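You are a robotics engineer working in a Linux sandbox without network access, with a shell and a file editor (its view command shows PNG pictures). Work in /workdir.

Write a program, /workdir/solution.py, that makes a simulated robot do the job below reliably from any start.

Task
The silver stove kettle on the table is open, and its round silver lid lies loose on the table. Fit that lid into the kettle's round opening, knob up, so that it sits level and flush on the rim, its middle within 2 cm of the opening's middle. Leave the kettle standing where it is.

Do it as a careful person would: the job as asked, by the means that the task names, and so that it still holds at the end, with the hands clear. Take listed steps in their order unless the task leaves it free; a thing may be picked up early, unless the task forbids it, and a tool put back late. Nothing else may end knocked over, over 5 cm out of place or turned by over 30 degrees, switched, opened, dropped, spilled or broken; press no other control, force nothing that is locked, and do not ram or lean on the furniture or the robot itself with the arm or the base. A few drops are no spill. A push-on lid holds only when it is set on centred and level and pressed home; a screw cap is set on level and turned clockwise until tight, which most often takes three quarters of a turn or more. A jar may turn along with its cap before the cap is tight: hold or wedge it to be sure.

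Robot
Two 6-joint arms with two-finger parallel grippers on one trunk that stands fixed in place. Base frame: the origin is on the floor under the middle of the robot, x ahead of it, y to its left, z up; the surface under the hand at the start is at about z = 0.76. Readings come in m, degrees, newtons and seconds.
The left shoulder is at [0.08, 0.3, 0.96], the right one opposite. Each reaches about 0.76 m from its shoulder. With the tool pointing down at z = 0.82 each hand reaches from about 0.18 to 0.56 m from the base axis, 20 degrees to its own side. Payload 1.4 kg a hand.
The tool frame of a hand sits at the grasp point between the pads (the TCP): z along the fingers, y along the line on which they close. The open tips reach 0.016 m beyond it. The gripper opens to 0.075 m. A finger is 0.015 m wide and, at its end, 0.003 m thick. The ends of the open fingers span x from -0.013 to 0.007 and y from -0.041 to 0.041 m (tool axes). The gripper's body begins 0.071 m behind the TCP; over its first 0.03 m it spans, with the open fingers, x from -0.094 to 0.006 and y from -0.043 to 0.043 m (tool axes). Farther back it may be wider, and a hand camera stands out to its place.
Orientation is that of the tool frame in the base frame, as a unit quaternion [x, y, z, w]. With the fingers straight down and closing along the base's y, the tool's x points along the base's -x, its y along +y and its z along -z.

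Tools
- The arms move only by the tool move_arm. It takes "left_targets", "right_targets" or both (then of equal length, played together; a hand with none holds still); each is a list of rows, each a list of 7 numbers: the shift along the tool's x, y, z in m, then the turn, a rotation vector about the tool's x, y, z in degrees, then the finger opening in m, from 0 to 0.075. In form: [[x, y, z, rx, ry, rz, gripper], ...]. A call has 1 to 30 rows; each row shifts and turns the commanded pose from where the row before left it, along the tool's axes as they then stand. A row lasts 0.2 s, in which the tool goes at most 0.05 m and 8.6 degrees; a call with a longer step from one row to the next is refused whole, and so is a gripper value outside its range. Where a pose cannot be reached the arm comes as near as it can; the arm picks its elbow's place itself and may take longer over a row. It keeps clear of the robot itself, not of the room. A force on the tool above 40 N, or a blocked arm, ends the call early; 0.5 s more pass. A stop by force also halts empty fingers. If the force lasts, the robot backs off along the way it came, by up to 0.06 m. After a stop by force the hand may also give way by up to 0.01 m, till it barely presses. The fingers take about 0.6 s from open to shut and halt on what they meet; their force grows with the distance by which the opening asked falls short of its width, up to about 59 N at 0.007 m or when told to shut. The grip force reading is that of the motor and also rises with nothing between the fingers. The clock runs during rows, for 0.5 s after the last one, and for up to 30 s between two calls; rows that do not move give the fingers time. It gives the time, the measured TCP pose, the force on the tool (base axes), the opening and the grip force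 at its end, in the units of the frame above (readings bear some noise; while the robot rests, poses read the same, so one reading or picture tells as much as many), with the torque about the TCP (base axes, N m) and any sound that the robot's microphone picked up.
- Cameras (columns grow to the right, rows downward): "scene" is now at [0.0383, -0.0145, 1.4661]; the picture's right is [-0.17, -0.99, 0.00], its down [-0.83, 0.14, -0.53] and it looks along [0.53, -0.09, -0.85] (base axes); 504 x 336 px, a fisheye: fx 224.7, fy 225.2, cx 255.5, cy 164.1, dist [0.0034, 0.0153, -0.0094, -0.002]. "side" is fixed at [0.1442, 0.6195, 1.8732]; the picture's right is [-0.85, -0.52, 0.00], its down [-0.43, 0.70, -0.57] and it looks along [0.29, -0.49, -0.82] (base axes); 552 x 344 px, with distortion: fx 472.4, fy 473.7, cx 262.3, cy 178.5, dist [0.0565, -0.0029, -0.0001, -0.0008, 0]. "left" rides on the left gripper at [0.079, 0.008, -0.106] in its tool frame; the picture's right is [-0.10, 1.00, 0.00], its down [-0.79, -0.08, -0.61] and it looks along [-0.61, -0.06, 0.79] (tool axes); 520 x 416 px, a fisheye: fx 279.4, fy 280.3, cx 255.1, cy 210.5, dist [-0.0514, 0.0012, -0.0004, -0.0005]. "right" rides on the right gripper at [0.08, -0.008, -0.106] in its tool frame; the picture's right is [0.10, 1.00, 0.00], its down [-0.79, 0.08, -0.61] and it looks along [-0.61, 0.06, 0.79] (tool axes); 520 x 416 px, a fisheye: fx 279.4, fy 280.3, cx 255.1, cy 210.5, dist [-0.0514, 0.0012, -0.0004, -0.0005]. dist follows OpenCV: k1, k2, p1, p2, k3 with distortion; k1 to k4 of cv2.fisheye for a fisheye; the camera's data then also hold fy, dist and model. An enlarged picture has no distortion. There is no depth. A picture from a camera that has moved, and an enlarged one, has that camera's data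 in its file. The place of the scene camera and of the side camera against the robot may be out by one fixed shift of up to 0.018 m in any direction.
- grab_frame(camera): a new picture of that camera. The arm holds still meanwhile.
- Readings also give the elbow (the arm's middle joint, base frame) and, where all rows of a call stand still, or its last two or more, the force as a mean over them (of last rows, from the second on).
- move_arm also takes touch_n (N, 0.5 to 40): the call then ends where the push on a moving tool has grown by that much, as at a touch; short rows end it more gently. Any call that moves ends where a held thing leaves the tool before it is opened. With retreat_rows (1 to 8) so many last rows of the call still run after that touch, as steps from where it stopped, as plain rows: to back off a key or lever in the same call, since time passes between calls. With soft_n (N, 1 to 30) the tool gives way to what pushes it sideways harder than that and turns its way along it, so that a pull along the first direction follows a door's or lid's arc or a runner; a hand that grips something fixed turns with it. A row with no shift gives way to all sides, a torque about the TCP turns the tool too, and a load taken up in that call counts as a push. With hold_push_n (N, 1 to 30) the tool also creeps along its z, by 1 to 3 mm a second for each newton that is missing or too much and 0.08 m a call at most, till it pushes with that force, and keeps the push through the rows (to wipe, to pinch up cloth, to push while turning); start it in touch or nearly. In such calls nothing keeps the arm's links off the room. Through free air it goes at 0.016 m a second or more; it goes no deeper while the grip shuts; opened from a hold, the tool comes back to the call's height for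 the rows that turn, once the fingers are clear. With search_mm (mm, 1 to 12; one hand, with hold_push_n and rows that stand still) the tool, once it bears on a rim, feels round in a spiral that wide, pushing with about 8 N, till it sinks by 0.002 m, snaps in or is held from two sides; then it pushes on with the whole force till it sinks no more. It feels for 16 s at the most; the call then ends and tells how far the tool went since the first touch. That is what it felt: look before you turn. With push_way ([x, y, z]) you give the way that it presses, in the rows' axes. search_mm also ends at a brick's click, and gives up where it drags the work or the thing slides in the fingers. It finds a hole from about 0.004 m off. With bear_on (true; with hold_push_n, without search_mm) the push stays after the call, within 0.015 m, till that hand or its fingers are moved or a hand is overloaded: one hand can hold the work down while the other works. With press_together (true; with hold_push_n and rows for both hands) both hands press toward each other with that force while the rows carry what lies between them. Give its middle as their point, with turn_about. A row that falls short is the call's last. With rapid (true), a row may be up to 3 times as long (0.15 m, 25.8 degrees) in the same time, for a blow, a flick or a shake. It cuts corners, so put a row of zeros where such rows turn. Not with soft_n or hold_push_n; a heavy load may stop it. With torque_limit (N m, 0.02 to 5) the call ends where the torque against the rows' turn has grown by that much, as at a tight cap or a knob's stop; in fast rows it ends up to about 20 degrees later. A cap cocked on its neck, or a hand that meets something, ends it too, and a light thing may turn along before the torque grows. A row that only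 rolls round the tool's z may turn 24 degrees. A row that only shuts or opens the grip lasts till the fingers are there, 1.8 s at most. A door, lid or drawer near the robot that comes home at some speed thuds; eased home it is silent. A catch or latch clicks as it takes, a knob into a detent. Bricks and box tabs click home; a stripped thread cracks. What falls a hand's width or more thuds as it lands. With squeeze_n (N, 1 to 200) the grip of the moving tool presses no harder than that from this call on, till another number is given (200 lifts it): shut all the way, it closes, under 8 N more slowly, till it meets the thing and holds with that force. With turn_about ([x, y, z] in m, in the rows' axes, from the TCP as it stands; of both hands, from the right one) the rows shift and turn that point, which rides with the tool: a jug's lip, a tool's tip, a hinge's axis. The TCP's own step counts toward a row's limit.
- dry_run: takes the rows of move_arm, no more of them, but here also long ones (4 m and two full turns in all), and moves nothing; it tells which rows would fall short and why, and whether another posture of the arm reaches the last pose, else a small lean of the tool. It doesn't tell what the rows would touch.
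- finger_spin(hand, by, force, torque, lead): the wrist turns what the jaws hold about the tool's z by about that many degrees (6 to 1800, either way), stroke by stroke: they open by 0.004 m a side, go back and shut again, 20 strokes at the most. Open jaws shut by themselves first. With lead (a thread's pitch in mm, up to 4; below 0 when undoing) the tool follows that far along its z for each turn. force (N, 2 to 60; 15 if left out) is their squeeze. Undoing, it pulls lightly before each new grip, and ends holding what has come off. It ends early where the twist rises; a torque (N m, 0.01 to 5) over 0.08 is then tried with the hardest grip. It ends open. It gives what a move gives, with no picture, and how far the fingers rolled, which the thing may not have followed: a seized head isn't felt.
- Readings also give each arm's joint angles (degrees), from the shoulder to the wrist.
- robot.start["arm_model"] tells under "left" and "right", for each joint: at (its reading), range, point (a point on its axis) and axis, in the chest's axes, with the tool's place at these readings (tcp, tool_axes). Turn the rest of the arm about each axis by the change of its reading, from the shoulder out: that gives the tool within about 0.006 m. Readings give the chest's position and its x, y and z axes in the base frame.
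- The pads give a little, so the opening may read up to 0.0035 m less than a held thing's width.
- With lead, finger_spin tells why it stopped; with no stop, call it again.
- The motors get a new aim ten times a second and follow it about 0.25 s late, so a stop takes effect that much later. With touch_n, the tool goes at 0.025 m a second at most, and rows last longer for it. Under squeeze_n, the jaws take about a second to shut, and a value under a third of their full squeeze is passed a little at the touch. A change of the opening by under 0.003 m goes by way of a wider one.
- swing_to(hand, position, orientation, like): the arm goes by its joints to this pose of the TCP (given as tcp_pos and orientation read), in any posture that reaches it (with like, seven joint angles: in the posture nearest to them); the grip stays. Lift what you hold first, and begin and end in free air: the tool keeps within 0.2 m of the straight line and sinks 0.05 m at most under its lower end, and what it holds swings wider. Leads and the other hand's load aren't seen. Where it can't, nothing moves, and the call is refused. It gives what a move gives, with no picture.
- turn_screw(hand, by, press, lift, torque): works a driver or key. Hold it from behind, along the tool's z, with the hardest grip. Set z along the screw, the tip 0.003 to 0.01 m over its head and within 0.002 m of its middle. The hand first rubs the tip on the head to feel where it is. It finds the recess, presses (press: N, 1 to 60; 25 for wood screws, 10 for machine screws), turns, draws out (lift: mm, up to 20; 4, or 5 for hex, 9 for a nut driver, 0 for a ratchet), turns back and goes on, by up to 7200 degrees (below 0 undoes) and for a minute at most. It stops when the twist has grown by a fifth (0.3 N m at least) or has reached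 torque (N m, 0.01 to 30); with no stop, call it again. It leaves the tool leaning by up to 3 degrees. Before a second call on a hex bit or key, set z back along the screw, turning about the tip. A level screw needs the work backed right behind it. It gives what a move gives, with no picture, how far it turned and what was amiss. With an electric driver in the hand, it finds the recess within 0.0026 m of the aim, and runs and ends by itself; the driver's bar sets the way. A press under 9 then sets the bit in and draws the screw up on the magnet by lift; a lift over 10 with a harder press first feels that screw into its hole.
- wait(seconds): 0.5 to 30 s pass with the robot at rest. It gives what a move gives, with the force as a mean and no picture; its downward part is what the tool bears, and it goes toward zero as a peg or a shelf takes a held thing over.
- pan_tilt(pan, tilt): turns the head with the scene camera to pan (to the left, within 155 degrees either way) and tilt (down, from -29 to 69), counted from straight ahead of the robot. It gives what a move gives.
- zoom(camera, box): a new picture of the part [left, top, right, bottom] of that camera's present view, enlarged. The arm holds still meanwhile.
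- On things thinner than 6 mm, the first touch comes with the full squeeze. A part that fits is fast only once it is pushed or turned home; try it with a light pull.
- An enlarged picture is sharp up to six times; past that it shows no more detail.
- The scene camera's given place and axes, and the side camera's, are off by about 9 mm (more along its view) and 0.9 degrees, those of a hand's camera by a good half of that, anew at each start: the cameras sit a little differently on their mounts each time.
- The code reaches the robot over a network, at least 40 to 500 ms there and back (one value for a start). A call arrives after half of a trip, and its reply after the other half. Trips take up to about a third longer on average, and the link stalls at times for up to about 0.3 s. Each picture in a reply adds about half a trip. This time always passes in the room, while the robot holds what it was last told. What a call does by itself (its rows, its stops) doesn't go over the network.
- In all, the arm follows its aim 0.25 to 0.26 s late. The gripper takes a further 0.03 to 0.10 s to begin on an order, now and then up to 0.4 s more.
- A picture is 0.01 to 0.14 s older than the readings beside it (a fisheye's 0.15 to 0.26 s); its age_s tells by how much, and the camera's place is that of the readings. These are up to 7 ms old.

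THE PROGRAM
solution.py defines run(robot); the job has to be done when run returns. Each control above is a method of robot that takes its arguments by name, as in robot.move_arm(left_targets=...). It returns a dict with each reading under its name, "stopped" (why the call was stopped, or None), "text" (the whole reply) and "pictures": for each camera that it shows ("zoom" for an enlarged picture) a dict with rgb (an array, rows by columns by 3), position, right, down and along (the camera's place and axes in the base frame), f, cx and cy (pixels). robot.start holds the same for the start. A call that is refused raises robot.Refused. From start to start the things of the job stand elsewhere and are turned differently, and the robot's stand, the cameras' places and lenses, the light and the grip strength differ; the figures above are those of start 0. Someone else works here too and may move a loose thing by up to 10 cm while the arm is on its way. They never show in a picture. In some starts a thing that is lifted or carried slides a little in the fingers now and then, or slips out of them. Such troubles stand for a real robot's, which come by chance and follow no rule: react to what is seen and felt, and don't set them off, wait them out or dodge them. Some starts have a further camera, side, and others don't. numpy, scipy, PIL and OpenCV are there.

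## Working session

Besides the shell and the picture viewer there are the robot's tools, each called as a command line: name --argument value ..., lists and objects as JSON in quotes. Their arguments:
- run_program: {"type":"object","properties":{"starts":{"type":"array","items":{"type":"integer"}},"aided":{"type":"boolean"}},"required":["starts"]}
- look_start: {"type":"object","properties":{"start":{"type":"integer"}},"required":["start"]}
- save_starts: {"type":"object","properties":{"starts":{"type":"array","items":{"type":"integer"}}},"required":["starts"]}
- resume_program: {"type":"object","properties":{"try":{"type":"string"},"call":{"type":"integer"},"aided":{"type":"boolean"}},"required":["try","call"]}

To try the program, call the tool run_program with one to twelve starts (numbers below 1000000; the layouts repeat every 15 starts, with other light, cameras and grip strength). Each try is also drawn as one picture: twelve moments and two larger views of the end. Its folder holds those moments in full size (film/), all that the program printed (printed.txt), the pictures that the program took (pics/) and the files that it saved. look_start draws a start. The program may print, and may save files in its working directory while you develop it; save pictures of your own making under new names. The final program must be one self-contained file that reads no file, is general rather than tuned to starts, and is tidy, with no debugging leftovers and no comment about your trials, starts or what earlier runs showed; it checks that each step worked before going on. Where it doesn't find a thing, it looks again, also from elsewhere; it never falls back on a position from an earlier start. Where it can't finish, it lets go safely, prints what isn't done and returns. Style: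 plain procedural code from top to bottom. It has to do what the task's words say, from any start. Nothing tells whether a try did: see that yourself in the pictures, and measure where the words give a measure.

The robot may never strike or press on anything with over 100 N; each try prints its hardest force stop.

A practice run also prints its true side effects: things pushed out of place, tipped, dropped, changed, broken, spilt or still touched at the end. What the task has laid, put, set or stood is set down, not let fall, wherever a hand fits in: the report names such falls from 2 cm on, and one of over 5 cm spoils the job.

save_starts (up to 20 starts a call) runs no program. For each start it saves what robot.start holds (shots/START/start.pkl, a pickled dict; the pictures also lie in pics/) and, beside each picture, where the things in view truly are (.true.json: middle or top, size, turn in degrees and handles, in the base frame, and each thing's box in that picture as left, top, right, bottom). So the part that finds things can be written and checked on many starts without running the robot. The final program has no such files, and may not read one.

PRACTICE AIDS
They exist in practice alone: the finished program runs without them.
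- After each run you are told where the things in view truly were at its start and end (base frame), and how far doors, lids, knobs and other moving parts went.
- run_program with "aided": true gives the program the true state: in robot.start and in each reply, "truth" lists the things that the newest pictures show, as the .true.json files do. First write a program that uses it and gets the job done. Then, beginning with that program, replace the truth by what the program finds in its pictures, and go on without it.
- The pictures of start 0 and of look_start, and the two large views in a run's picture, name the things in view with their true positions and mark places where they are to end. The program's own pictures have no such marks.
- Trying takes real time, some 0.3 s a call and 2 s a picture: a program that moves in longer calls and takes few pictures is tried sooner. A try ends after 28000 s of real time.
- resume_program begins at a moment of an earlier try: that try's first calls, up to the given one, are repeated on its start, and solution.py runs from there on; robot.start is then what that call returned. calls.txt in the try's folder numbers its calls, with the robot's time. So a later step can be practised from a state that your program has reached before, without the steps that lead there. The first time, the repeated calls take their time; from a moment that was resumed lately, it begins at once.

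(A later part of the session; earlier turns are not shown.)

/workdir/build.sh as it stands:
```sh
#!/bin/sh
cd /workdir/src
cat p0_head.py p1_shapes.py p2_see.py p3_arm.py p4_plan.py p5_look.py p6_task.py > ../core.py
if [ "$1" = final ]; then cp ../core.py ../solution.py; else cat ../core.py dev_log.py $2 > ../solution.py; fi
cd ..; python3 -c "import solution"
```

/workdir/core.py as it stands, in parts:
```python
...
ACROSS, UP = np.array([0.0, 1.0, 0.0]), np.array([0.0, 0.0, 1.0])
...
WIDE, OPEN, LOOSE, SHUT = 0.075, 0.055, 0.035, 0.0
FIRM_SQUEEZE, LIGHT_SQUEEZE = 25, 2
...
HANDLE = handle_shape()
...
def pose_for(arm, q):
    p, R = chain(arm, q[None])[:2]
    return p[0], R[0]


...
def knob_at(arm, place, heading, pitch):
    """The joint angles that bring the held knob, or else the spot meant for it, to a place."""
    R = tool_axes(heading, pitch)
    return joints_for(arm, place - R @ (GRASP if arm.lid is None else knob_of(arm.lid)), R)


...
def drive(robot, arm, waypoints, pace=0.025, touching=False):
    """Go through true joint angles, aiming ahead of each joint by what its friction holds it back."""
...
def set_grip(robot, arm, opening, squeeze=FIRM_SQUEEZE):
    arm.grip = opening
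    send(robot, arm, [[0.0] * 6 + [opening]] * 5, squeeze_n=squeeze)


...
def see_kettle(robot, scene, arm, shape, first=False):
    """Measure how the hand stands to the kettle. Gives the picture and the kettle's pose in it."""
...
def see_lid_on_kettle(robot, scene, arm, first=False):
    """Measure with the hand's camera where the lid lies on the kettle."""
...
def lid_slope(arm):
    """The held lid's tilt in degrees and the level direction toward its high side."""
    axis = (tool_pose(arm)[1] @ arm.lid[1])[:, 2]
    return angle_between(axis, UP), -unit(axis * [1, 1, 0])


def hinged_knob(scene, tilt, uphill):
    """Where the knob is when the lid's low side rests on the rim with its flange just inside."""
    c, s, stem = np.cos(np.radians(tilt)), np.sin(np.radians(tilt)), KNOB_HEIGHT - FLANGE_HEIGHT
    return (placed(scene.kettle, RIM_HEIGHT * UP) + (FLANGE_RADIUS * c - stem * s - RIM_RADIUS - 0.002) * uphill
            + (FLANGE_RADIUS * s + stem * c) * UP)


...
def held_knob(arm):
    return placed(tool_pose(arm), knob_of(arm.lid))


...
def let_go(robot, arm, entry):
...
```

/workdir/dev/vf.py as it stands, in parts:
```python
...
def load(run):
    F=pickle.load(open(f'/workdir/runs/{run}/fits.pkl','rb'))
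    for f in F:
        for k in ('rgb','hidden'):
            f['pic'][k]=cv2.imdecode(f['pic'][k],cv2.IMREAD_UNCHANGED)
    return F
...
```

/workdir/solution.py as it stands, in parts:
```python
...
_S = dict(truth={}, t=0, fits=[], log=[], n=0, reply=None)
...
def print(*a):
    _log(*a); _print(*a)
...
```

```bash
cd /workdir; for s in 2 3 4 5; do echo "--- $s"; sed -n '/hinge_down/,/hand sees/p' runs/018_start$s/log.txt | grep -v fit#; done
```

```text
--- 2
 88.8 hinge_down call 49
 92.2    drive r 1 miss [-0.2  0.1  0.8] F [0.3, -0.3, 1.6] believed [-21.5   0.2 168.5] true [-20.1   0.9 171. ] tilt 29 w 0.0221
 94.0  grip (0.0, 2) 0.0226 6.0 (array([-20.1,   0.9, 170. ]), 29)
 96.2    drive r 1 miss [ 0.1 -0.3  2.9] F [-3.3, -3.5, 0.1] believed [-16.8  -0.2 168.1] true [-16.7   3.4 170. ] tilt 27 w 0.0226
 98.3    drive r 1 miss [ 0.2 -0.1  2.3] F [-4.2, -3.7, 1.1] believed [-13.9  -0.  165.3] true [-13.6   3.9 167. ] tilt 22 w 0.0226
100.0    drive r 1 miss [1.1 1.1 3. ] F [-3.7, -3.6, 0.7] believed [-10.4   1.1 163.6] true [-10.3   5.5 166. ] tilt 20 w 0.0226
101.6    drive r 1 miss [-0.1  0.6  4.5] F [-1.1, -0.5, 1.9] believed [ -9.2   0.6 162.5] true [ -8.5   4.2 165. ] tilt 18 w 0.0226
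103.7    drive r 1 miss [-0.2  1.   5.5] F [-3.4, -2.7, 1.6] believed [ -8.1   1.  162.2] true [ -7.4   5.1 165. ] tilt 17 w 0.0226
105.7    drive r 1 miss [0.8 0.7 5.5] F [-4.0, -3.6, 2.6] believed [ -6.6   0.7 161.5] true [ -5.5   3.8 164. ] tilt 16 w 0.0226
107.9    drive r 1 miss [ 1.6 -0.6  5.4] F [-3.5, -3.1, 1.7] believed [ -4.7  -0.5 159.9] true [ -3.5   3.5 163. ] tilt 13 w 0.0226
109.9    drive r 1 miss [1.2 0.6 6.5] F [-2.5, -2.7, 1.4] believed [ -4.    0.6 159.6] true [ -2.4   4.4 162. ] tilt 13 w 0.0226
111.8    drive r 1 miss [1.1 0.3 6.4] F [0.0, 0.1, 1.5] believed [ -3.7   0.3 158.7] true [ -2.5   3.4 162. ] tilt 13 w 0.0226
114.4    drive r 1 miss [1.1 1.1 6. ] F [-3.5, -3.4, 0.0] believed [ -3.2   1.1 157.6] true [ -1.4   4.2 161. ] tilt 11 w 0.0226
116.4    drive r 1 miss [ 2.1 -0.8  6.2] F [-1.6, -0.5, 0.6] believed [ -1.8  -0.8 157.1] true [ -0.6   3.1 160. ] tilt 10 w 0.0226
118.5    drive r 1 miss [1.3 0.  7. ] F [0.6, 0.8, 1.8] believed [ -2.    0.  157.1] true [ -0.6   3.1 160. ] tilt 10 w 0.0226
121.0    drive r 1 miss [1.2 0.4 8.6] F [-1.5, -1.8, 2.9] believed [ -2.1   0.4 156.7] true [  0.4   3.  160. ] tilt 10 w 0.0226
123.7    drive r 1 miss [0.8 0.5 9.5] F [-0.8, -1.4, 1.3] believed [ -2.1   0.5 156.9] true [  0.4   3.  160. ] tilt 10 w 0.0226
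126.3    drive r 1 miss [ 1.5  0.5 10.5] F [-3.6, -3.2, 2.2] believed [ -1.7   0.5 156.7] true [  0.4   3.  160. ] tilt 10 w 0.0226
128.9    drive r 1 miss [ 0.8  2.3 11.3] F [-2.1, -3.4, 1.2] believed [ -2.    2.4 156.7] true [  0.6   4.  160. ] tilt 10 w 0.0226
128.9 let_go call 67
130.3    drive r 1 miss [0. 0. 0.] F [-2.3, -3.4, 2.0] believed [ -2.    2.4 156.7] true [  0.6   4.  160. ] tilt 10 w 0.0226
132.1  grip (0.035,) 0.0347 0.1 (array([  2.3,   1.7, 157. ]), 9)
140.1    drive r 5 miss [ 1.2 -1.   9.6] F [2.1, 3.4, -0.5]
140.1  kettle: offset [-0.2  2.3 -0.1  0.7  1.1  3.2]
140.1  on kettle: [7.2 6.  9. ]
140.1 hand sees (np.float64(0.007157198956530907), np.float64(0.0059847510714753915), np.float64(8.958494566219995))
--- 3
 62.3 hinge_down call 37
 64.6    drive r 1 miss [0.3 1.5 1.7] F [0.2, 0.0, 1.8] believed [-22.    1.6 170. ] true [-20.9   2.2 171. ] tilt 31 w 0.0217
 66.3  grip (0.0, 2) 0.0224 6.1 (array([-20.9,   2.2, 171. ]), 31)
 68.6    drive r 1 miss [1.5 1.6 3.4] F [-2.9, -2.7, 0.3] believed [-16.2   1.8 169.2] true [-16.5   4.6 170. ] tilt 27 w 0.0224
 70.4    drive r 1 miss [1.6 0.7 3.6] F [-4.7, -3.9, 1.9] believed [-12.4   0.9 166.5] true [-11.5   3.9 168. ] tilt 22 w 0.0224
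 72.1    drive r 1 miss [ 0.9 -0.1  1.4] F [-3.4, -1.8, -0.1] believed [ -9.7   0.  161.1] true [ -8.7   2.4 163. ] tilt 15 w 0.0224
 73.9    drive r 1 miss [0.7 0.4 3.4] F [-3.0, -1.6, 1.7] believed [ -6.9   0.5 159.7] true [ -5.6   2.9 161. ] tilt 12 w 0.0224
 75.4    drive r 1 miss [1.6 1.4 5.1] F [-2.6, -2.3, 1.8] believed [ -4.3   1.5 159.2] true [ -2.5   3.4 161. ] tilt 10 w 0.0224
 77.3    drive r 1 miss [0.8 0.1 5. ] F [-2.2, -0.9, 3.2] believed [ -4.    0.1 157.5] true [ -2.7   2.4 160. ] tilt 10 w 0.0224
 79.8    drive r 1 miss [ 2.1 -0.3  4.8] F [-3.7, -2.1, 2.2] believed [ -1.8  -0.3 155.7] true [  0.3   2.  158. ] tilt 7 w 0.0224
 81.8    drive r 1 miss [2.1 0.5 7.1] F [-2.8, -1.7, 1.8] believed [ -0.4   0.5 155.8] true [  1.3   1.8 158. ] tilt 6 w 0.0224
 83.7    drive r 1 miss [2.1 0.5 8.2] F [-0.4, -0.9, 2.7] believed [ -0.4   0.5 154.8] true [  2.3   1.7 157. ] tilt 6 w 0.0224
 86.3    drive r 1 miss [ 2.3 -0.4  7.1] F [-1.6, -1.2, 2.4] believed [ -0.2  -0.4 153.7] true [  2.1   0.7 157. ] tilt 7 w 0.0227
 88.4    drive r 1 miss [1.9 0.9 7.1] F [-1.0, -1.6, 2.1] believed [ -0.5   1.  153.7] true [  2.1   0.7 157. ] tilt 7 w 0.0227
 88.4 let_go call 50
 89.6    drive r 1 miss [ 0.1 -0.  -0. ] F [-0.9, -0.4, 2.4] believed [ -0.4   1.  153.7] true [  2.1   0.7 157. ] tilt 6 w 0.0227
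 91.5  grip (0.035,) 0.0347 0.0 (array([  2.1,   0.7, 157. ]), 6)
 98.2    drive r 5 miss [1.8 2.2 4.3] F [1.7, 2.7, 0.2]
 98.2  kettle: offset [ 1.3  1.3  1.4 -3.1  0.5  0.3]
 98.2  on kettle: [5.8 5.5 7. ]
 98.2 hand sees (np.float64(0.0058184430200682756), np.float64(0.0054647786495058415), np.float64(7.004094383962271))
--- 4
 67.1 hinge_down call 40
 70.5    drive r 1 miss [-0.4  0.6  1.6] F [-1.4, -0.5, 1.6] believed [-21.5   0.2 169.2] true [-20.6   0.5 172. ] tilt 29 w 0.0221
 72.2  grip (0.0, 2) 0.0225 6.7 (array([-20.6,   0.4, 171. ]), 29)
 74.1    drive r 1 miss [-0.   1.3  1.7] F [-3.8, -3.9, 0.7] believed [-17.4   1.  167.3] true [-18.2  -1.  169. ] tilt 27 w 0.0225
 75.8    drive r 1 miss [-1.2  0.9  3.2] F [-4.1, -3.4, 1.2] believed [-15.1   0.7 166.1] true [-15.1  -1.3 168. ] tilt 24 w 0.0225
 77.3    drive r 1 miss [-1.6  1.   3.8] F [-3.6, -3.7, 0.8] believed [-13.6   0.8 164.9] true [-14.1  -1.1 167. ] tilt 22 w 0.0225
 79.0    drive r 1 miss [-0.4  1.1  2.5] F [-3.5, -3.4, 0.7] believed [-11.1   0.9 162.4] true [-11.   -1.4 165. ] tilt 18 w 0.0225
 80.5    drive r 1 miss [0.4 0.9 2.3] F [-3.4, -4.4, 0.7] believed [ -8.    0.8 159.5] true [ -7.8  -1.8 162. ] tilt 13 w 0.0225
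 82.0    drive r 1 miss [0.7 0.  3. ] F [-4.1, -4.7, 1.2] believed [ -5.5  -0.1 157.5] true [ -5.6  -2.3 160. ] tilt 10 w 0.0225
 83.9    drive r 1 miss [ 0.6 -0.4  5. ] F [-4.2, -4.6, 2.1] believed [ -3.6  -0.4 156.6] true [ -3.5  -2.8 159. ] tilt 9 w 0.0225
 85.6    drive r 1 miss [-0.4  0.3  5.9] F [0.7, 0.3, 2.0] believed [ -3.7   0.3 156. ] true [ -3.5  -2.8 158. ] tilt 8 w 0.0225
 87.9    drive r 1 miss [1.1 0.5 7.8] F [-3.8, -3.0, 1.8] believed [ -2.1   0.5 155.9] true [ -1.5  -2.4 158. ] tilt 8 w 0.0225
 90.0    drive r 1 miss [1.1 0.9 8.5] F [-4.8, -5.3, 2.0] believed [ -1.8   0.9 155.8] true [ -1.5  -2.4 158. ] tilt 8 w 0.0225
 92.4    drive r 1 miss [1.5 0.7 9.7] F [-1.8, -4.0, 1.2] believed [ -1.    0.7 156.2] true [ -0.5  -2.2 158. ] tilt 8 w 0.0225
 94.9    drive r 1 miss [ 1.3 -1.3 11.2] F [-6.8, -5.0, 2.3] believed [ -1.2  -1.4 155.7] true [  0.4  -1.9 158. ] tilt 8 w 0.0225
 97.2    drive r 1 miss [ 1.  -1.5 12.3] F [-2.4, -0.5, 3.9] believed [ -1.5  -1.5 154.8] true [  0.4  -2.  158. ] tilt 7 w 0.0225
100.1    drive r 1 miss [ 2.4  1.  12.3] F [-1.6, -1.0, 2.7] believed [ -0.1   0.9 154.8] true [  0.4  -2.  158. ] tilt 7 w 0.0225
103.0    drive r 1 miss [ 1.4 -0.5 13.5] F [-1.1, -1.1, 2.9] believed [ -1.1  -0.6 154.1] true [  0.4  -2.  157. ] tilt 7 w 0.0225
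103.0 let_go call 57
104.3    drive r 1 miss [-0.   0.1 -0.1] F [-1.2, -0.2, 2.8] believed [ -1.1  -0.5 154. ] true [  0.4  -2.  157. ] tilt 7 w 0.0225
106.2  grip (0.035,) 0.0345 0.0 (array([  1.2,  -0.8, 157. ]), 6)
114.2    drive r 5 miss [ 1.2 -0.   6. ] F [2.7, 2.1, -1.0]
114.2  kettle: offset [-0.1  0.5  0.6  0.1  0.3 -2.4]
114.2  on kettle: [4.1 5.3 5.9]
114.2 hand sees (np.float64(0.004103089950146042), np.float64(0.005345304047643162), np.float64(5.9105381456625095))
--- 5
131.9 hinge_down call 66
134.7    drive l 1 miss [ 0.  -0.1  2.2] F [0.7, -0.1, 2.1] believed [-22.   -0.1 170.4] true [-21.9   0.1 172. ] tilt 30 w 0.022
136.3  grip (0.0, 2) 0.0226 5.8 (array([-21.9,   0.1, 172. ]), 30)
138.3    drive l 1 miss [1.3 1.5 1.1] F [-2.5, 1.7, 1.1] believed [-16.8   1.7 167.2] true [-16.5   0.5 169. ] tilt 26 w 0.0226
139.8    drive l 1 miss [0.2 1.  1.1] F [-3.5, 2.2, 1.9] believed [-13.6   1.2 163.8] true [-13.   -0.2 166. ] tilt 20 w 0.0226
141.2    drive l 1 miss [0.8 1.8 1.2] F [-2.4, 1.1, 1.4] believed [ -9.7   2.  160.8] true [ -8.9   0.5 163. ] tilt 15 w 0.0226
142.6    drive l 1 miss [-0.3  1.6  1.6] F [-2.7, 1.6, 1.0] believed [ -7.8   1.7 157.7] true [ -6.7   0.4 160. ] tilt 10 w 0.0226
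144.1    drive l 1 miss [0.8 1.1 2.6] F [-2.3, 0.0, 2.7] believed [ -4.5   1.1 155.8] true [ -2.7  -1.2 158. ] tilt 7 w 0.0226
145.7    drive l 1 miss [1.2 0.  4.5] F [-2.3, 0.8, 2.4] believed [ -2.2   0.1 154.6] true [ -0.5  -1.3 157. ] tilt 6 w 0.0226
147.3    drive l 1 miss [ 2.3 -0.   6.1] F [-2.6, 2.3, 1.6] believed [ -0.2  -0.  154.7] true [  1.3  -0.5 157. ] tilt 5 w 0.0226
149.0    drive l 1 miss [1.7 0.8 5.6] F [-0.6, 0.2, 2.7] believed [ -0.8   0.8 154.1] true [  1.3  -0.5 157. ] tilt 5 w 0.0226
150.6    drive l 1 miss [1.6 0.5 5.6] F [-0.4, -1.0, 1.3] believed [ -0.9   0.6 154.1] true [  1.3  -0.5 157. ] tilt 5 w 0.0226
150.6 let_go call 77
151.8    drive l 1 miss [0. 0. 0.] F [0.6, 0.1, 1.0] believed [ -0.9   0.6 154.1] true [  1.3  -0.5 157. ] tilt 5 w 0.0226
153.6  grip (0.035,) 0.0346 0.0 (array([  1.3,  -0.5, 156. ]), 6)
161.1    drive l 5 miss [ 0.3 -1.5 -1. ] F [1.8, 0.0, -0.8]
161.1  kettle: offset [-0.3 -0.1  1.8 -3.1 -0.6 -0.7]
161.1  on kettle: [3.7 5.3 6.3]
161.1 hand sees (np.float64(0.003687054693616289), np.float64(0.00529920866364203), np.float64(6.345986021052166))
```

```bash
cd /workdir; sed -n '45,53p' runs/018_start2/calls.txt | cut -c1-200; sed -n '/bring_lid/,/hinge_down/p' runs/018_start5/log.txt | cut -c1-220 | head -70
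```

```text
45 84.0 s move_arm
46 85.9 s move_arm
47 87.3 s move_arm
48 88.8 s move_arm
49 89.1 s zoom
50 92.2 s move_arm
51 94.0 s move_arm
52 96.2 s move_arm
53 98.3 s move_arm
 47.2 bring_lid call 24
 47.2  entry left h -24 p 7 room 12.2 merit -0.14
 51.6 !! move_arm stopped in row 10 (left hand): the held thing left the tool; the commanded pose is now the measured one []
 51.6 Setback: the left arm stopped short (stopped in row 10 (left hand): the held thing left the tool; the commanded pose is now the measured one)
 51.6 withdraw call 25
 61.4    drive l 3 miss [ 0.2 -0.1  8.6] F [2.2, -0.1, 2.4]
 61.4 survey call 27
 62.6    fit#12 call 30 KETTLE_FROM_ABOVE 0.61 [-65.4  34.9  -7.8] [  -0.    -0.  -110.5]
 62.6    fit#13 call 31 KETTLE_FROM_ABOVE 0.75 [ 2.3 -0.8 -3.2] [-0.1 -0.  -0.4]
 62.6    fit#14 call 31 KETTLE_FROM_ABOVE 0.72 [ 2.3 -0.8 -3.2] [-0.2 -0.  -0.3]
 62.6    fit#15 call 31 SMALL_LID 0.32 [-117.3 -177.8    0.3] [ 0. -0.  0.]
 62.6 bring_lid call 31
 62.6  entry left h -24 p 7 room 12.2 merit -0.14
 71.7    drive l 1 miss [-0.7  1.  -0.9] F [2.1, 0.7, 0.0]
 71.7 Setback: the lid is not held as it should be
 71.7 withdraw call 32
 75.7    drive l 1 miss [0.2 1.6 0.5] F [-1.2, -1.6, -1.8]
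 75.7 survey call 33
 76.8    fit#16 call 36 KETTLE_FROM_ABOVE 0.60 [-65.7  35.   -7.7] [  -0.1    0.  -110.5]
 76.8    fit#17 call 37 KETTLE_FROM_ABOVE 0.74 [ 2.6 -0.9 -3.4] [-0.1 -0.  -0.4]
 76.8    fit#18 call 37 KETTLE_FROM_ABOVE 0.72 [ 2.6 -0.9 -3.4] [-0.2  0.1 -0.4]
 76.8    fit#19 call 37 LID_FROM_ABOVE 0.89 [-114.9 -184.2    0.7] [-0. -0.  0.]
 76.8    fit#20 call 38 LID_FROM_ABOVE 0.94 [-1.3 -0.2  1.8] [ 0. -0. -0.]
 76.8    fit#21 call 38 SMALL_LID 0.42 [ 174.5 -223.8    0.1] [-0. -0. -0.]
 76.8  entry left h -24 p 7 room 12.2 merit -0.14
 76.8  entry right h -18 p 7 room 8.9 merit -0.22
 76.8 take_lid call 38
 85.6  grip (0.055,) 0.0547 0.1 (array([-137.8, -174.9,   33. ]), 0)
 94.6    drive l 3 miss [-5.9 -2.4 -1.7] F [-1.8, 4.0, 0.1]
 94.6    fit#22 call 42 LID_FROM_SIDE 0.75 [ 5.   4.6 -0.4] [-0.6 -0.9 -0. ]
 94.6  on table: moved 7 knob in tool [27.2 10.1 87.7] offset [-0.  -0.   0.1  0.7 -0.5  0.1] [[0.427, -0.144, 0.793]]
 97.6    drive l 1 miss [ 1.7  0.7 -1.5] F [-3.2, 3.9, 1.9]
 97.6    fit#23 call 44 LID_FROM_SIDE 0.69 [ 2.3  1.2 -0.1] [ 0.8  1.1 -0. ]
 97.6  on table: moved 3 knob in tool [ 2.6  1.6 33.8] offset [-0.   0.4 -0.1 -0.4 -0.1  0.1] [[0.427, -0.144, 0.793]]
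100.0    drive l 1 miss [-1.3 -0.  -2. ] F [-3.4, 2.6, 1.8]
101.3    drive l 1 miss [ 0.3 -1.  -0.5] F [-2.3, 4.2, 2.1]
101.3    fit#24 call 47 LID_FROM_SIDE 0.74 [-1.5 -0.8 -0.1] [ 0.3 -0.3  0. ]
101.3  on table: moved 2 knob in tool [-0.6 -0.7  3.7] offset [-0.   0.5 -0.2 -0.6 -0.3  0.3] [[0.427, -0.144, 0.793]]
105.1  grip (0.0,) 0.022 24.5 (array([  66.2, -212.6,   33. ]), 0)
107.3    drive l 1 miss [-2.7  1.4 -9.6] F [-0.4, 0.8, -2.7]
107.3    fit#25 call 50 LID_FROM_SIDE 0.77 [-0.5  0.1  0.2] [-0.2  0.2 -0. ]
107.3  in hand: knob [-0.4 -0.   3.2] pitch 38.0 roll -0.2 w 0.022
107.3 bring_lid call 50
107.3  entry left h -24 p 7 room 12.2 merit -0.14
114.7    drive l 3 miss [-3.3  0.7  0.3] F [1.2, -2.8, -0.4]
114.7    fit#26 call 52 LID_FROM_SIDE 0.82 [ 0.3 -0.2  0.1] [-0.4  0.1 -0. ]
114.7  in hand: knob [-0.6  0.   3.5] pitch 38.1 roll 0.1 w 0.022
114.7    fit#27 call 53 OPEN_KETTLE 0.81 [ 2.6  6.8 -0.1] [-0.2  1.6  1. ]
114.7  kettle: offset [-0.7  0.   1.5 -2.9 -0.3 -0.7] knob believed [-137.8   -9.4  238. ] true-believed [2.3 0.2 2. ] tilt 25 / 25
114.7  entry left h -24 p 7 room 12.2 merit -0.13
118.0    drive l 1 miss [ 0.2  0.6 -3.9] F [-3.0, 0.7, -2.5]
118.0    fit#28 call 55 OPEN_KETTLE 0.80 [ 0.5  0.2 -0.6] [ 0.1  0.1 -0. ]
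118.0  kettle: offset [-0.9 -0.5  2.3 -3.5 -0.1 -0.7] knob believed [-131.9    0.8  235.8] true-believed [2.6 0.5 2.2] tilt 23 / 24
118.0  entry left h -24 p 7 room 12.2 merit -0.13
122.1    drive l 1 miss [ 0.7 -1.2  0.1] F [-1.6, -0.4, 1.7]
122.1    fit#29 call 57 HANDLE 0.80 [-6.1  1.1  3. ] [ 0.1  0.1 -0.1]
122.1  kettle: offset [-0.5  1.4  1.4 -4.6 -0.4 -0.8] knob believed [-53.7   0.2 183.9] true-believed [0.9 0.5 2.1] tilt 30 / 31
122.1 line_up call 57
125.0    drive l 1 miss [-0.5  0.3 -0.6] F [-2.1, 1.1, 0.9] believed [-22.7   0.3 183.6] true [-21.4   1.4 187. ] tilt 30 w 0.022
125.0    fit#30 call 59 LID_FROM_SIDE 0.80 [ 0.3 -0.1 -0.3] [ 0.4  0.5 -0. ]
125.0  in hand: knob [-0.6 -0.   4.1] pitch 37.5 roll -0.0 w 0.022
125.0    fit#31 call 60 HANDLE 0.83 [ 0.  -0.1 -1.9] [ 0.1 -0.2  0. ]
125.0  kettle: offset [-0.3  1.   1.3 -4.2 -0.6 -0.6] knob believed [-21.9   0.9 185.4] true-believed [0.5 0.5 1.6] tilt 30 / 30
127.6    drive l 1 miss [ 0.6 -0.9  0. ] F [-0.8, 1.9, 1.0] believed [-21.1  -1.  184. ] true [-20.1   0.9 185. ] tilt 30 w 0.022
127.6    fit#32 call 62 LID_FROM_SIDE 0.80 [-0.1 -0.   0. ] [-0.1 -0.  -0. ]
127.6  in hand: knob [-0.6 -0.   4. ] pitch 37.5 roll -0.0 w 0.022
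127.6    fit#33 call 63 HANDLE 0.83 [-0.9 -1.4  0.2] [ 0.1 -0.1  0. ]
127.6  kettle: offset [ 0.1  1.   1.2 -3.9 -1.  -0.5] knob believed [-20.6   1.  183.8] true-believed [ 0.4 -0.1  1.2] tilt 30 / 30
130.7    drive l 1 miss [-1.8  1.4 -2.2] F [-0.3, -0.3, 1.0] believed [-23.5   1.5 173.7] true [-22.7   2.1 175. ] tilt 29 w 0.022
131.9    drive l 1 miss [-0.6 -0.1  0.2] F [-1.4, 1.6, 0.7] believed [-22.3  -0.3 176.2] true [-21.9   0.  177. ] tilt 30 w 0.022
```

```bash
cd /workdir; cat > dev/mkresume.py <<'E'
"""mkresume.py extra.py try:call ... : solution.py that resumes with the pickled state of that call; extra.py defines resume(robot,*state)"""
import sys, pickle, zlib, base64, subprocess, numpy as np
sys.path.insert(0,'/workdir')
subprocess.run(['/workdir/build.sh'])
import core as C
states=[]
for a in sys.argv[2:]:
    run,call=a.split(':')
    S=pickle.load(open(f'/workdir/runs/{run}/states.pkl','rb'))
    if not call.isdigit(): call=[k for k,v in S.items() if v[0]==call][-1]
    name,blob=S[int(call)]; args=pickle.loads(blob); scene=args[0]
    for arm in scene.arms.values(): arm.lens=dict(arm.lens,rgb=np.zeros_like(arm.lens['rgb']))
    key=np.r_[[C.pose_for(arm,arm.q)[0] for arm in scene.arms.values()]].ravel()
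    states.append((key,args)); print(run,call,name)
blob=base64.b64encode(zlib.compress(pickle.dumps(states),9)).decode()
open('/workdir/solution.py','a').write('\n'+open(sys.argv[1]).read()+f'''
def _run(robot):
    import zlib, base64
    st = _pk.loads(zlib.decompress(base64.b64decode("{blob}")))
    key = np.r_[robot.start["left_tcp_pos"], robot.start["right_tcp_pos"]]
    args = min(st, key=lambda s: np.linalg.norm(s[0] - key))[1]
    _S["scene"] = args[0]
    resume(robot, *args)
''')
E
cat > src/x1.py <<'E'
STOP, BACK = 13, 0.002
def resume(robot, scene, arm, entry):
    tilt, uphill = lid_slope(arm)
    tilts = np.linspace(tilt, 0, 30)
    drive(robot, arm, [knob_at(arm, hinged_knob(scene, tilt, uphill) - 0.002 * UP, entry.heading, entry.pitch)], pace=0.003, touching=True)
    set_grip(robot, arm, SHUT, LIGHT_SQUEEZE)
    press, reached = 0.003, -1
    for _ in range(12):
        arc = np.array([hinged_knob(scene, t, uphill) for t in tilts])
        last, reached = reached, np.argmin(np.linalg.norm(arc - held_knob(arm), axis=1))
        if reached <= last:
            press += 0.002
        if press > 0.012 or tilts[reached] < 4:
            break
        goal = min(reached + 3, 29)
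        forward = np.interp(tilts[goal], [10, 22], [-0.001, 0.002])
        drive(robot, arm, [knob_at(arm, arc[goal] + forward * uphill - press * UP, entry.heading, entry.pitch)], pace=0.003, touching=True)
        see_kettle(robot, scene, arm, HANDLE)
    let_go(robot, arm, entry)
    see_lid_on_kettle(robot, scene, arm)
E
python3 dev/mkresume.py src/x1.py 018_start2:hinge_down 018_start3:hinge_down 018_start4:hinge_down 018_start5:hinge_down
```

```text
018_start2 49 hinge_down
018_start3 37 hinge_down
018_start4 40 hinge_down
018_start5 66 hinge_down
```

resume_program --try "018_start2" --call 49 --aided true

```text
start 2: the program ran to its end; ended at 130 s after 24 calls; force stops 0; side effects: none; picture: runs/019_start2/film.png
truly, at the start (base frame, m): stove kettle lid middle [0.423, -0.201, 0.778], turned 3.0 degrees; stove kettle middle [0.588, 0.092, 0.872], turned -82.0 degrees; teapot lid middle [0.589, -0.24, 0.78], turned 90.0 degrees
truly, at the end (base frame, m): stove kettle lid middle [0.59, 0.076, 0.897], turned -40.0 degrees; stove kettle middle [0.588, 0.092, 0.872], turned -82.0 degrees; teapot lid middle [0.589, -0.24, 0.78], turned 90.0 degrees
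```

resume_program --try "018_start3" --call 37 --aided true

```text
start 3: the program ran to its end; ended at 91 s after 18 calls; force stops 0; side effects: none; picture: runs/020_start3/film.png
truly, at the start (base frame, m): stove kettle lid middle [0.426, -0.263, 0.778], turned 33.0 degrees; stove kettle middle [0.516, -0.02, 0.872], turned 99.0 degrees; teapot lid middle [0.669, -0.24, 0.78], turned 90.0 degrees
truly, at the end (base frame, m): stove kettle lid middle [0.514, -0.005, 0.897], turned 66.0 degrees; stove kettle middle [0.516, -0.02, 0.872], turned 99.0 degrees; teapot lid middle [0.669, -0.24, 0.78], turned 90.0 degrees
```

resume_program --try "018_start4" --call 40 --aided true

```text
start 4: the program ran to its end; ended at 107 s after 26 calls; force stops 0; side effects: none; picture: runs/021_start4/film.png
truly, at the start (base frame, m): stove kettle lid middle [0.42, -0.054, 0.778], turned 175.0 degrees; stove kettle middle [0.511, 0.164, 0.872], turned 167.0 degrees; teapot lid middle [0.594, -0.19, 0.78], turned 90.0 degrees
truly, at the end (base frame, m): stove kettle lid middle [0.494, 0.168, 0.897], turned -141.0 degrees; stove kettle middle [0.511, 0.164, 0.872], turned 167.0 degrees; teapot lid middle [0.594, -0.19, 0.78], turned 90.0 degrees
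```

resume_program --try "018_start5" --call 66 --aided true

```text
start 5: the program ran to its end; ended at 162 s after 20 calls; force stops 0; side effects: none; picture: runs/022_start5/film.png
truly, at the start (base frame, m): stove kettle lid middle [0.464, -0.192, 0.778], turned -101.0 degrees; stove kettle middle [0.483, 0.089, 0.872], turned -110.0 degrees; teapot lid middle [0.721, -0.19, 0.78], turned 90.0 degrees
truly, at the end (base frame, m): stove kettle lid middle [0.477, 0.073, 0.897], turned -89.0 degrees; stove kettle middle [0.483, 0.089, 0.872], turned -110.0 degrees
```

```bash
cd /workdir; for d in $(ls -dt runs/* | head -4 | tac); do echo "--- $d"; grep -v fit# $d/log.txt | sed 's/offset \[[^]]*\]//'; done
```

```text
--- runs/019_start2
 91.7    drive r 1 miss [-0.8 -0.1  1.2] F [0.5, 0.8, 1.8] believed [-22.1   0.1 169. ] true [-21.1   1.1 171. ] tilt 29 w 0.0221
 93.5  grip (0.0, 2) 0.0226 6.0 (array([-21.1,   1. , 171. ]), 29)
 96.5    drive r 1 miss [ 0.2 -0.1  2.4] F [-4.3, -2.6, 1.6] believed [-16.8  -0.  167.8] true [-16.7   3.4 170. ] tilt 27 w 0.0226
 96.5  kettle:  knob believed [-17.4   3.  168.5] true-believed [0.8 0.4 1.5] tilt 27 / 30
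 99.3    drive r 1 miss [0.2 0.7 2.3] F [-3.3, -3.2, 1.3] believed [-13.7   0.8 165.6] true [-12.9   1.9 167. ] tilt 22 w 0.0226
 99.3  kettle:  knob believed [-14.    0.9 165.3] true-believed [1.1 1.  1.7] tilt 22 / 30
101.9    drive r 1 miss [0.3 0.6 2.8] F [-3.8, -2.9, 1.5] believed [-11.2   0.7 163.3] true [ -9.9   1.4 166. ] tilt 19 w 0.0226
101.9  kettle:  knob believed [-10.8   0.8 163.6] true-believed [0.9 0.6 2.4] tilt 19 / 30
104.5    drive r 1 miss [0.5 0.4 4.6] F [-0.2, 0.7, 0.9] believed [ -9.4   0.5 162.5] true [ -7.9   1.2 164. ] tilt 16 w 0.0226
104.5  kettle:  knob believed [ -9.4   0.5 161.8] true-believed [1.5 0.7 2.2] tilt 16 / 31
107.3    drive r 1 miss [ 0.2 -0.4  1.8] F [-4.4, -3.9, 0.9] believed [ -9.   -0.3 158.4] true [ -7.1   0.  161. ] tilt 12 w 0.0226
107.3  kettle:  knob believed [ -8.7  -0.4 159. ] true-believed [1.7 0.4 2. ] tilt 12 / 30
109.8    drive r 1 miss [ 0.  -1.1  2.6] F [-3.9, -4.2, 1.0] believed [ -7.7  -1.1 157.1] true [ -6.1  -0.1 159. ] tilt 10 w 0.0226
109.8  kettle:  knob believed [ -7.4  -0.8 157.1] true-believed [1.3 0.7 1.9] tilt 10 / 30
112.7    drive r 1 miss [ 0.3 -0.6  3.5] F [-3.9, -3.8, 1.0] believed [ -5.8  -0.6 155.8] true [ -4.1  -0.4 158. ] tilt 8 w 0.0226
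112.7  kettle:  knob believed [ -5.6  -0.7 155.7] true-believed [1.5 0.2 2.3] tilt 8 / 30
115.4    drive r 1 miss [ 0.5 -0.2  3.2] F [-4.0, -3.0, 0.4] believed [ -4.4  -0.2 154. ] true [ -3.    0.4 156. ] tilt 6 w 0.0226
115.4  kettle:  knob believed [ -4.2  -0.4 154.3] true-believed [1.3 0.8 1.7] tilt 6 / 31
118.2    drive r 1 miss [ 0.8 -0.4  4.5] F [-4.1, -3.7, 1.4] believed [ -3.1  -0.4 153.8] true [ -2.    0.3 156. ] tilt 5 w 0.0226
118.2  kettle:  knob believed [ -3.1   0.  153.7] true-believed [1.1 0.3 2.3] tilt 5 / 31
118.2 let_go call 20
120.6    drive r 1 miss [ 0.1 -0.  -0. ] F [-4.6, -4.0, 1.1] believed [ -3.    0.  153.7] true [ -2.    0.3 156. ] tilt 5 w 0.0226
122.7  grip (0.035,) 0.0347 0.0 (array([  0.,   0., 152.]), 0)
129.6    drive r 5 miss [ 2.  -0.   5.8] F [2.5, 4.1, 0.0]
129.6  kettle: 
129.6  on kettle: [0.7 0.5 0.3]
--- runs/020_start3
 64.1    drive r 1 miss [0.2 0.8 1.1] F [0.0, -0.3, 1.1] believed [-22.1   1.  169.4] true [-21.1   1.2 171. ] tilt 31 w 0.0217
 65.8  grip (0.0, 2) 0.0224 5.8 (array([-21.1,   1.2, 171. ]), 31)
 67.8    drive r 1 miss [0.6 1.  2.6] F [-3.7, -2.8, 1.5] believed [-16.4   1.2 168.1] true [-16.6   3.7 169. ] tilt 26 w 0.0224
 67.8  kettle:  knob believed [-18.4   4.2 166.9] true-believed [ 1.8 -0.6  2.1] tilt 26 / 31
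 70.3    drive r 1 miss [1.7 0.4 2.7] F [-4.2, -1.9, 0.6] believed [-12.2   0.6 165.9] true [-10.    0.6 169. ] tilt 23 w 0.0224
 70.3  kettle:  knob believed [-12.2   0.6 166.1] true-believed [ 2.2 -0.   2.9] tilt 23 / 32
 72.7    drive r 1 miss [-0.   0.1 -0.4] F [-2.4, -1.8, 1.6] believed [-10.9   0.2 159.1] true [ -8.1   0.3 162. ] tilt 14 w 0.0224
 72.7  kettle:  knob believed [-10.7   0.1 159. ] true-believed [2.6 0.1 3. ] tilt 14 / 31
 75.0    drive r 1 miss [1.  0.4 2.8] F [-3.7, -2.0, 1.4] believed [ -7.5   0.5 158.3] true [ -4.    0.6 161. ] tilt 12 w 0.0224
 75.0  kettle:  knob believed [ -7.    0.6 158.2] true-believed [3.  0.  2.8] tilt 12 / 31
 77.4    drive r 1 miss [1.5 1.  2.3] F [-3.1, -2.6, 1.9] believed [ -4.7   1.1 154.8] true [ -2.    0.3 158. ] tilt 8 w 0.0224
 77.4  kettle:  knob believed [ -3.1   0.5 155.9] true-believed [ 1.1 -0.2  2.1] tilt 8 / 32
 80.2    drive r 1 miss [1.  0.3 3.8] F [-1.0, -0.5, 2.6] believed [ -3.    0.4 153.2] true [ -1.    0.2 156. ] tilt 5 w 0.0224
 80.2  kettle:  knob believed [ -2.2  -0.1 153.5] true-believed [1.2 0.2 2.5] tilt 5 / 32
 80.2 let_go call 14
 82.2    drive r 1 miss [0.  0.  0.1] F [-0.8, -0.4, 2.4] believed [ -2.2  -0.1 153.6] true [ -1.    0.2 156. ] tilt 5 w 0.0224
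 84.1  grip (0.035,) 0.0353 0.1 (array([  0.8,  -1.1, 152. ]), 0)
 90.7    drive r 5 miss [1.5 1.  3.2] F [2.5, 2.9, -1.1]
 90.7  kettle: 
 90.7  on kettle: [1.2 0.7 0.9]
--- runs/021_start4
 70.1    drive r 1 miss [-0.6  0.6  2.3] F [-1.6, -0.6, 1.5] believed [-21.7   0.2 169.9] true [-20.6   0.4 172. ] tilt 29 w 0.0221
 71.8  grip (0.0, 2) 0.0225 6.1 (array([-20.6,   0.4, 172. ]), 29)
 74.1    drive r 1 miss [-0.3  0.5  3.1] F [-4.5, -3.6, -0.4] believed [-17.    0.2 168.4] true [-18.  -2. 170.] tilt 28 w 0.0225
 74.1  kettle:  knob believed [-18.2  -2.2 168.9] true-believed [0.2 0.2 1.1] tilt 28 / 30
 76.5    drive r 1 miss [-0.8  1.5  2.3] F [-2.8, -2.0, 0.6] believed [-15.3   1.3 166.1] true [-14.5   0.8 167. ] tilt 23 w 0.0225
 76.5  kettle:  knob believed [-15.5   1.  165.8] true-believed [ 1.  -0.2  1.2] tilt 23 / 30
 79.0    drive r 1 miss [-1.   1.1  2.8] F [-3.3, -3.9, 1.3] believed [-13.3   0.9 164.3] true [-12.6   1.3 166. ] tilt 20 w 0.0225
 79.0  kettle:  knob believed [-13.6   1.1 164.2] true-believed [1.  0.3 1.8] tilt 20 / 30
 81.4    drive r 1 miss [-0.1  0.9  3.3] F [-3.5, -3.5, 0.7] believed [-11.1   0.8 163. ] true [ -9.4   1.  165. ] tilt 17 w 0.0225
 81.4  kettle:  knob believed [-10.7   0.8 162.9] true-believed [1.3 0.2 2.1] tilt 17 / 30
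 84.1    drive r 1 miss [ 0.3 -0.1  3.2] F [1.2, -0.3, 0.2] believed [ -9.2  -0.3 160.4] true [ -7.3   0.4 162. ] tilt 13 w 0.0225
 84.1  kettle:  knob believed [ -8.8   0.5 160.1] true-believed [ 1.5 -0.   1.9] tilt 13 / 30
 86.5    drive r 1 miss [0.2 0.3 2.7] F [-4.7, -4.6, 1.8] believed [ -8.    0.2 157.8] true [ -6.1  -0.3 160. ] tilt 11 w 0.0225
 86.5  kettle:  knob believed [ -7.9  -0.5 158.3] true-believed [1.8 0.2 1.7] tilt 11 / 30
 88.7    drive r 1 miss [ 0.6 -0.1  3.4] F [-4.4, -3.1, 1.6] believed [ -6.5  -0.3 157.1] true [ -5.1  -0.1 159. ] tilt 9 w 0.0225
 88.7  kettle:  knob believed [ -6.8  -0.6 156.9] true-believed [1.7 0.4 2.1] tilt 9 / 30
 91.0    drive r 1 miss [-0.2 -0.4  3.9] F [-1.4, -0.5, 2.3] believed [ -6.2  -0.6 156.2] true [ -5.1  -0.1 158. ] tilt 8 w 0.0225
 91.0  kettle:  knob believed [ -6.1  -0.5 156.2] true-believed [1.  0.4 1.8] tilt 8 / 30
 93.4    drive r 1 miss [0.9 0.4 3.4] F [-4.0, -3.0, 1.3] believed [ -4.5   0.3 155. ] true [ -3.1   0.3 157. ] tilt 6 w 0.0225
 93.4  kettle:  knob believed [ -4.4   0.2 155. ] true-believed [1.2 0.1 2. ] tilt 6 / 30
 95.8    drive r 1 miss [0.5 0.3 4.6] F [-3.8, -3.5, 1.8] believed [ -3.5   0.2 153.9] true [ -2.2   0.5 156. ] tilt 5 w 0.0225
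 95.8  kettle:  knob believed [ -3.4  -0.1 153.9] true-believed [1.2 0.6 2.1] tilt 5 / 30
 95.8 let_go call 22
 97.9    drive r 1 miss [ 0.1  0.1 -0. ] F [-3.0, -3.7, 0.7] believed [ -3.3   0.  153.9] true [ -2.2   0.5 156. ] tilt 5 w 0.0225
 99.8  grip (0.035,) 0.0345 0.1 (array([ -0.2,   1. , 152. ]), 0)
106.5    drive r 5 miss [ 2.7 -0.5  4.2] F [3.3, 3.5, 0.0]
106.5  kettle: 
106.5  on kettle: [0.5 0.5 0.1]
--- runs/022_start5
134.2    drive l 1 miss [ 0.3 -0.   1.9] F [0.6, 0.2, 3.0] believed [-21.7  -0.  170. ] true [-21.5  -0.8 171. ] tilt 30 w 0.022
135.8  grip (0.0, 2) 0.0226 5.4 (array([-21. ,   0.6, 171. ]), 30)
138.1    drive l 1 miss [1.  1.5 1.3] F [-2.5, 0.8, 0.5] believed [-16.5   1.6 167. ] true [-16.1  -0.5 168. ] tilt 25 w 0.0226
138.1  kettle:  knob believed [-16.4  -0.6 166.9] true-believed [0.3 0.1 1.1] tilt 25 / 31
140.5    drive l 1 miss [-0.1  1.9  2.3] F [-1.9, 0.6, 1.5] believed [-12.7   2.1 164.2] true [-12.    2.5 166. ] tilt 20 w 0.0226
140.5  kettle:  knob believed [-12.3   2.4 164.2] true-believed [0.3 0.  1.8] tilt 20 / 31
143.0    drive l 1 miss [ 1.2 -1.1  1.7] F [-2.6, 1.8, -0.3] believed [ -9.2  -1.1 160.5] true [ -8.9   0.4 163. ] tilt 15 w 0.0226
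143.0  kettle:  knob believed [ -9.1   0.1 160.9] true-believed [0.1 0.3 2.1] tilt 15 / 31
145.2    drive l 1 miss [ 1.1 -0.   3.4] F [-2.7, 0.9, 2.1] believed [ -7.3  -0.  158.8] true [ -6.7   0.3 160. ] tilt 11 w 0.0226
145.2  kettle:  knob believed [ -7.3  -0.1 158.6] true-believed [0.6 0.4 1.4] tilt 11 / 31
147.4    drive l 1 miss [ 0.5 -1.   2.9] F [-3.5, 0.9, 1.6] believed [ -6.1  -1.  156.1] true [ -4.5   0.2 158. ] tilt 8 w 0.0226
147.4  kettle:  knob believed [ -5.4  -0.1 156.3] true-believed [1.  0.3 1.7] tilt 8 / 31
149.7    drive l 1 miss [ 0.9 -0.1  3.8] F [-2.0, 1.7, 1.0] believed [ -4.1  -0.1 154.7] true [ -3.1  -0.3 156. ] tilt 6 w 0.0226
149.7  kettle:  knob believed [ -3.9  -0.2 154.5] true-believed [ 0.8 -0.1  1.5] tilt 6 / 31
151.8    drive l 1 miss [ 1.3 -0.4  2.5] F [-2.3, 2.4, 1.7] believed [ -2.7  -0.4 151.8] true [ -1.8  -0.8 154. ] tilt 3 w 0.0226
151.8  kettle:  knob believed [ -2.3  -0.2 152.4] true-believed [ 0.4 -0.6  1.6] tilt 3 / 31
151.8 let_go call 16
153.7    drive l 1 miss [ 0.1  0.  -0. ] F [-2.3, 1.4, 2.4] believed [ -2.2  -0.2 152.4] true [ -1.8  -0.8 154. ] tilt 3 w 0.0226
155.6  grip (0.035,) 0.0346 0.0 (array([  0.,   0., 152.]), 0)
162.2    drive l 5 miss [ 0.3 -1.7  0.1] F [2.9, -0.2, -2.7]
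162.2  kettle: 
162.2  on kettle: [1.8 0.7 4. ]
```

```bash
cd /workdir; ls shots/2/pics | head; python3 -c "
import json;d=json.load(open('shots/2/pics/000_scene.true.json'));print(d)"; grep -h "true-believed" runs/01[6-8]*/log.txt | awk '{print}' | sed 's/.*knob believed//' | head -70
```

```text
000_left.json
000_left.png
000_left.true.json
000_right.json
000_right.png
000_right.true.json
000_scene.json
000_scene.png
000_scene.true.json
000_side.json
{'time_s': 0.0, 'things': [{'name': 'stove kettle lid', 'centre': [0.423, -0.201, 0.778], 'size': [0.098, 0.098, 0.037], 'yaw': 3.0, 'tilt': 0, 'foot_top_z': [0.76, 0.797], 'handles': [[0.423, -0.201, 0.793]], 'box': [245, 215, 272, 238]}, {'name': 'stove kettle', 'centre': [0.588, 0.092, 0.872], 'size': [0.232, 0.199, 0.224], 'yaw': -82.0, 'tilt': 0, 'foot_top_z': [0.76, 0.984], 'handles': [[0.59, 0.076, 0.971]], 'box': [137, 171, 204, 236]}, {'name': 'teapot lid', 'centre': [0.589, -0.24, 0.78], 'size': [0.086, 0.086, 0.04], 'yaw': 90.0, 'tilt': 0, 'foot_top_z': [0.76, 0.8], 'handles': [[0.589, -0.24, 0.796]], 'box': [243, 184, 263, 200]}]}
 [-95.9  12.4 234. ] true-believed [1.7 0.6 2. ] tilt 29 / 30
 [-132.1   -2.3  233.8] true-believed [2.5 0.9 3.2] tilt 29 / 30
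 [-60.7   4.6 189.1] true-believed [ 1.7 -0.   2.9] tilt 28 / 30
 [-17.5   0.5 185.1] true-believed [1.4 0.  0.9] tilt 28 / 30
 [-16.9  -2.  180.5] true-believed [1.5 0.2 1.5] tilt 28 / 30
 [-18.4  -1.  182.1] true-believed [1.2 0.5 0.9] tilt 28 / 30
 [ -0.3   3.  161.1] true-believed [ 0.7 -0.   1.9] tilt 27 / 32
 [-96.1  11.8 236.4] true-believed [1.8 0.5 1.6] tilt 30 / 31
 [-131.9   -2.6  233.9] true-believed [2.2 0.5 3.1] tilt 29 / 30
 [-60.3   4.8 188.8] true-believed [2.4 0.3 3.2] tilt 29 / 30
 [-20.   -0.5 184.9] true-believed [1.7 0.1 1.1] tilt 28 / 30
 [-21.6  -2.2 180.5] true-believed [1.1 0.3 1.5] tilt 28 / 30
 [-21.   -1.3 173.6] true-believed [0.6 0.3 1.4] tilt 28 / 30
 [-21.1  -1.1 175.3] true-believed [0.8 1.1 1.7] tilt 29 / 30
 [-21.   -0.6 176.4] true-believed [0.8 0.5 1.6] tilt 29 / 30
 [-19.3   0.8 170. ] true-believed [1.3 0.8 2. ] tilt 29 / 31
 [-19.3   0.8 168.8] true-believed [1.4 0.9 1.2] tilt 28 / 30
 [-18.1   1.3 167.4] true-believed [1.2 0.2 1.6] tilt 25 / 30
 [-17.3   1.2 167. ] true-believed [1.4 1.2 1. ] tilt 25 / 30
 [-16.3  -0.3 166.4] true-believed [0.3 1.6 0.6] tilt 23 / 30
 [-140.2   16.9  230.7] true-believed [ 1.9 -1.1  1.3] tilt 31 / 31
 [-132.9    4.1  241.5] true-believed [ 2.7 -0.9  2.5] tilt 32 / 33
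 [-60.1  -2.4 185. ] true-believed [ 4.8 -1.6  3. ] tilt 31 / 32
 [-21.5  -2.  187.7] true-believed [ 2.9 -0.   1.3] tilt 30 / 32
 [-21.9  -1.7 182.9] true-believed [ 2.4 -0.2  1.1] tilt 30 / 32
 [-22.5  -0.1 176.6] true-believed [2.3 0.2 1.4] tilt 31 / 33
 [-21.    1.4 167.7] true-believed [ 2.  -0.5  2.3] tilt 28 / 29
 [-19.8   1.5 166.1] true-believed [2.8 0.1 1.9] tilt 25 / 30
 [-15.5   1.4 165.1] true-believed [ 0.6 -0.1  1.9] tilt 22 / 23
 [ -8.2   2.  165.2] true-believed [-2.7 -0.3 -1.2] tilt 17 / 20
 [-131.2    2.   232.3] true-believed [1.7 1.8 2.7] tilt 29 / 30
 [-132.1    0.5  237.4] true-believed [2.4 2.  2.6] tilt 29 / 30
 [-62.2  -3.4 186.4] true-believed [0.3 0.6 1.6] tilt 28 / 30
 [-21.2  -0.3 184.8] true-believed [0.6 0.6 0.2] tilt 29 / 30
 [-20.    1.6 184.2] true-believed [0.1 0.1 0.8] tilt 29 / 30
 [-20.3   0.4 174.2] true-believed [0.7 0.2 0.8] tilt 29 / 30
 [-22.2  -0.9 175. ] true-believed [0.9 0.  1. ] tilt 29 / 30
 [-19.5  -3.2 169.6] true-believed [ 0.7 -0.1  1.4] tilt 29 / 30
 [-19.8  -2.4 168.8] true-believed [0.8 0.2 1.2] tilt 28 / 29
 [-19.1  -1.3 168.1] true-believed [0.9 0.3 0.9] tilt 27 / 28
 [-17.8  -1.5 166.7] true-believed [1.6 0.9 1.3] tilt 24 / 29
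 [-13.8  -0.9 167.5] true-believed [-1.5  0.5 -0.5] tilt 23 / 24
 [-135.   -11.9  242. ] true-believed [ 1.8 -0.5  2. ] tilt 25 / 26
 [-131.7    2.4  238.1] true-believed [ 2.4 -0.8  2.9] tilt 24 / 25
 [-57.8  -1.4 185.8] true-believed [ 4.  -0.4  2.2] tilt 30 / 32
 [-22.6   0.2 185.5] true-believed [ 3.3 -0.9  0.5] tilt 30 / 32
 [-23.2   0.9 184.1] true-believed [ 3.5 -0.8  0.9] tilt 30 / 32
 [-22.8   0.3 177.4] true-believed [ 3.1 -0.2  1.6] tilt 30 / 32
 [-16.6   0.2 170.1] true-believed [0.  0.2 0.9] tilt 28 / 29
 [-17.2   0.1 166.9] true-believed [0.7 0.3 1.1] tilt 24 / 29
 [-14.7  -1.  166.7] true-believed [-1.5  0.4  0.3] tilt 23 / 25
 [-12.3  -0.8 166.2] true-believed [-2.5 -0.2 -0.2] tilt 22 / 19
 [-95.4  11.1 232.7] true-believed [2.  0.5 1.3] tilt 30 / 31
 [-130.8   -2.3  235.3] true-believed [2.4 1.6 2.7] tilt 29 / 30
 [-60.5   4.9 189.3] true-believed [ 1.5 -0.1  2.7] tilt 29 / 31
 [-21.2   1.2 186.3] true-believed [0.2 0.  1.7] tilt 29 / 30
 [-21.6  -0.8 182.2] true-believed [1.3 0.6 1.8] tilt 29 / 30
 [-20.   -1.2 176. ] true-believed [0.7 1.  2. ] tilt 29 / 30
 [-20.7  -0.1 176.9] true-believed [0.6 1.  1.1] tilt 29 / 30
 [-139.3   17.6  231.5] true-believed [1.3 0.1 1.5] tilt 31 / 31
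 [-132.6    2.4  237.7] true-believed [2.2 0.2 2.3] tilt 31 / 32
 [-59.   -1.3 186.8] true-believed [ 3.9 -1.1  3.2] tilt 30 / 31
 [-20.2  -0.5 189.3] true-believed [ 0.8 -0.4  1.7] tilt 30 / 31
 [-21.2  -2.2 183.4] true-believed [0.6 0.4 1.6] tilt 30 / 31
 [-20.9   0.1 175.9] true-believed [0.7 0.1 1.1] tilt 31 / 31
 [-131.8    3.6  229.6] true-believed [2.1 1.6 2.4] tilt 29 / 30
 [-132.     1.   235.5] true-believed [2.1 2.1 2.5] tilt 29 / 30
 [-61.9  -2.  189.4] true-believed [0.5 1.3 1.6] tilt 29 / 30
 [-19.7  -0.3 184.9] true-believed [ 0.3 -0.1  1.1] tilt 29 / 30
 [-19.6   0.6 184.1] true-believed [0.9 0.2 0.9] tilt 29 / 30
```

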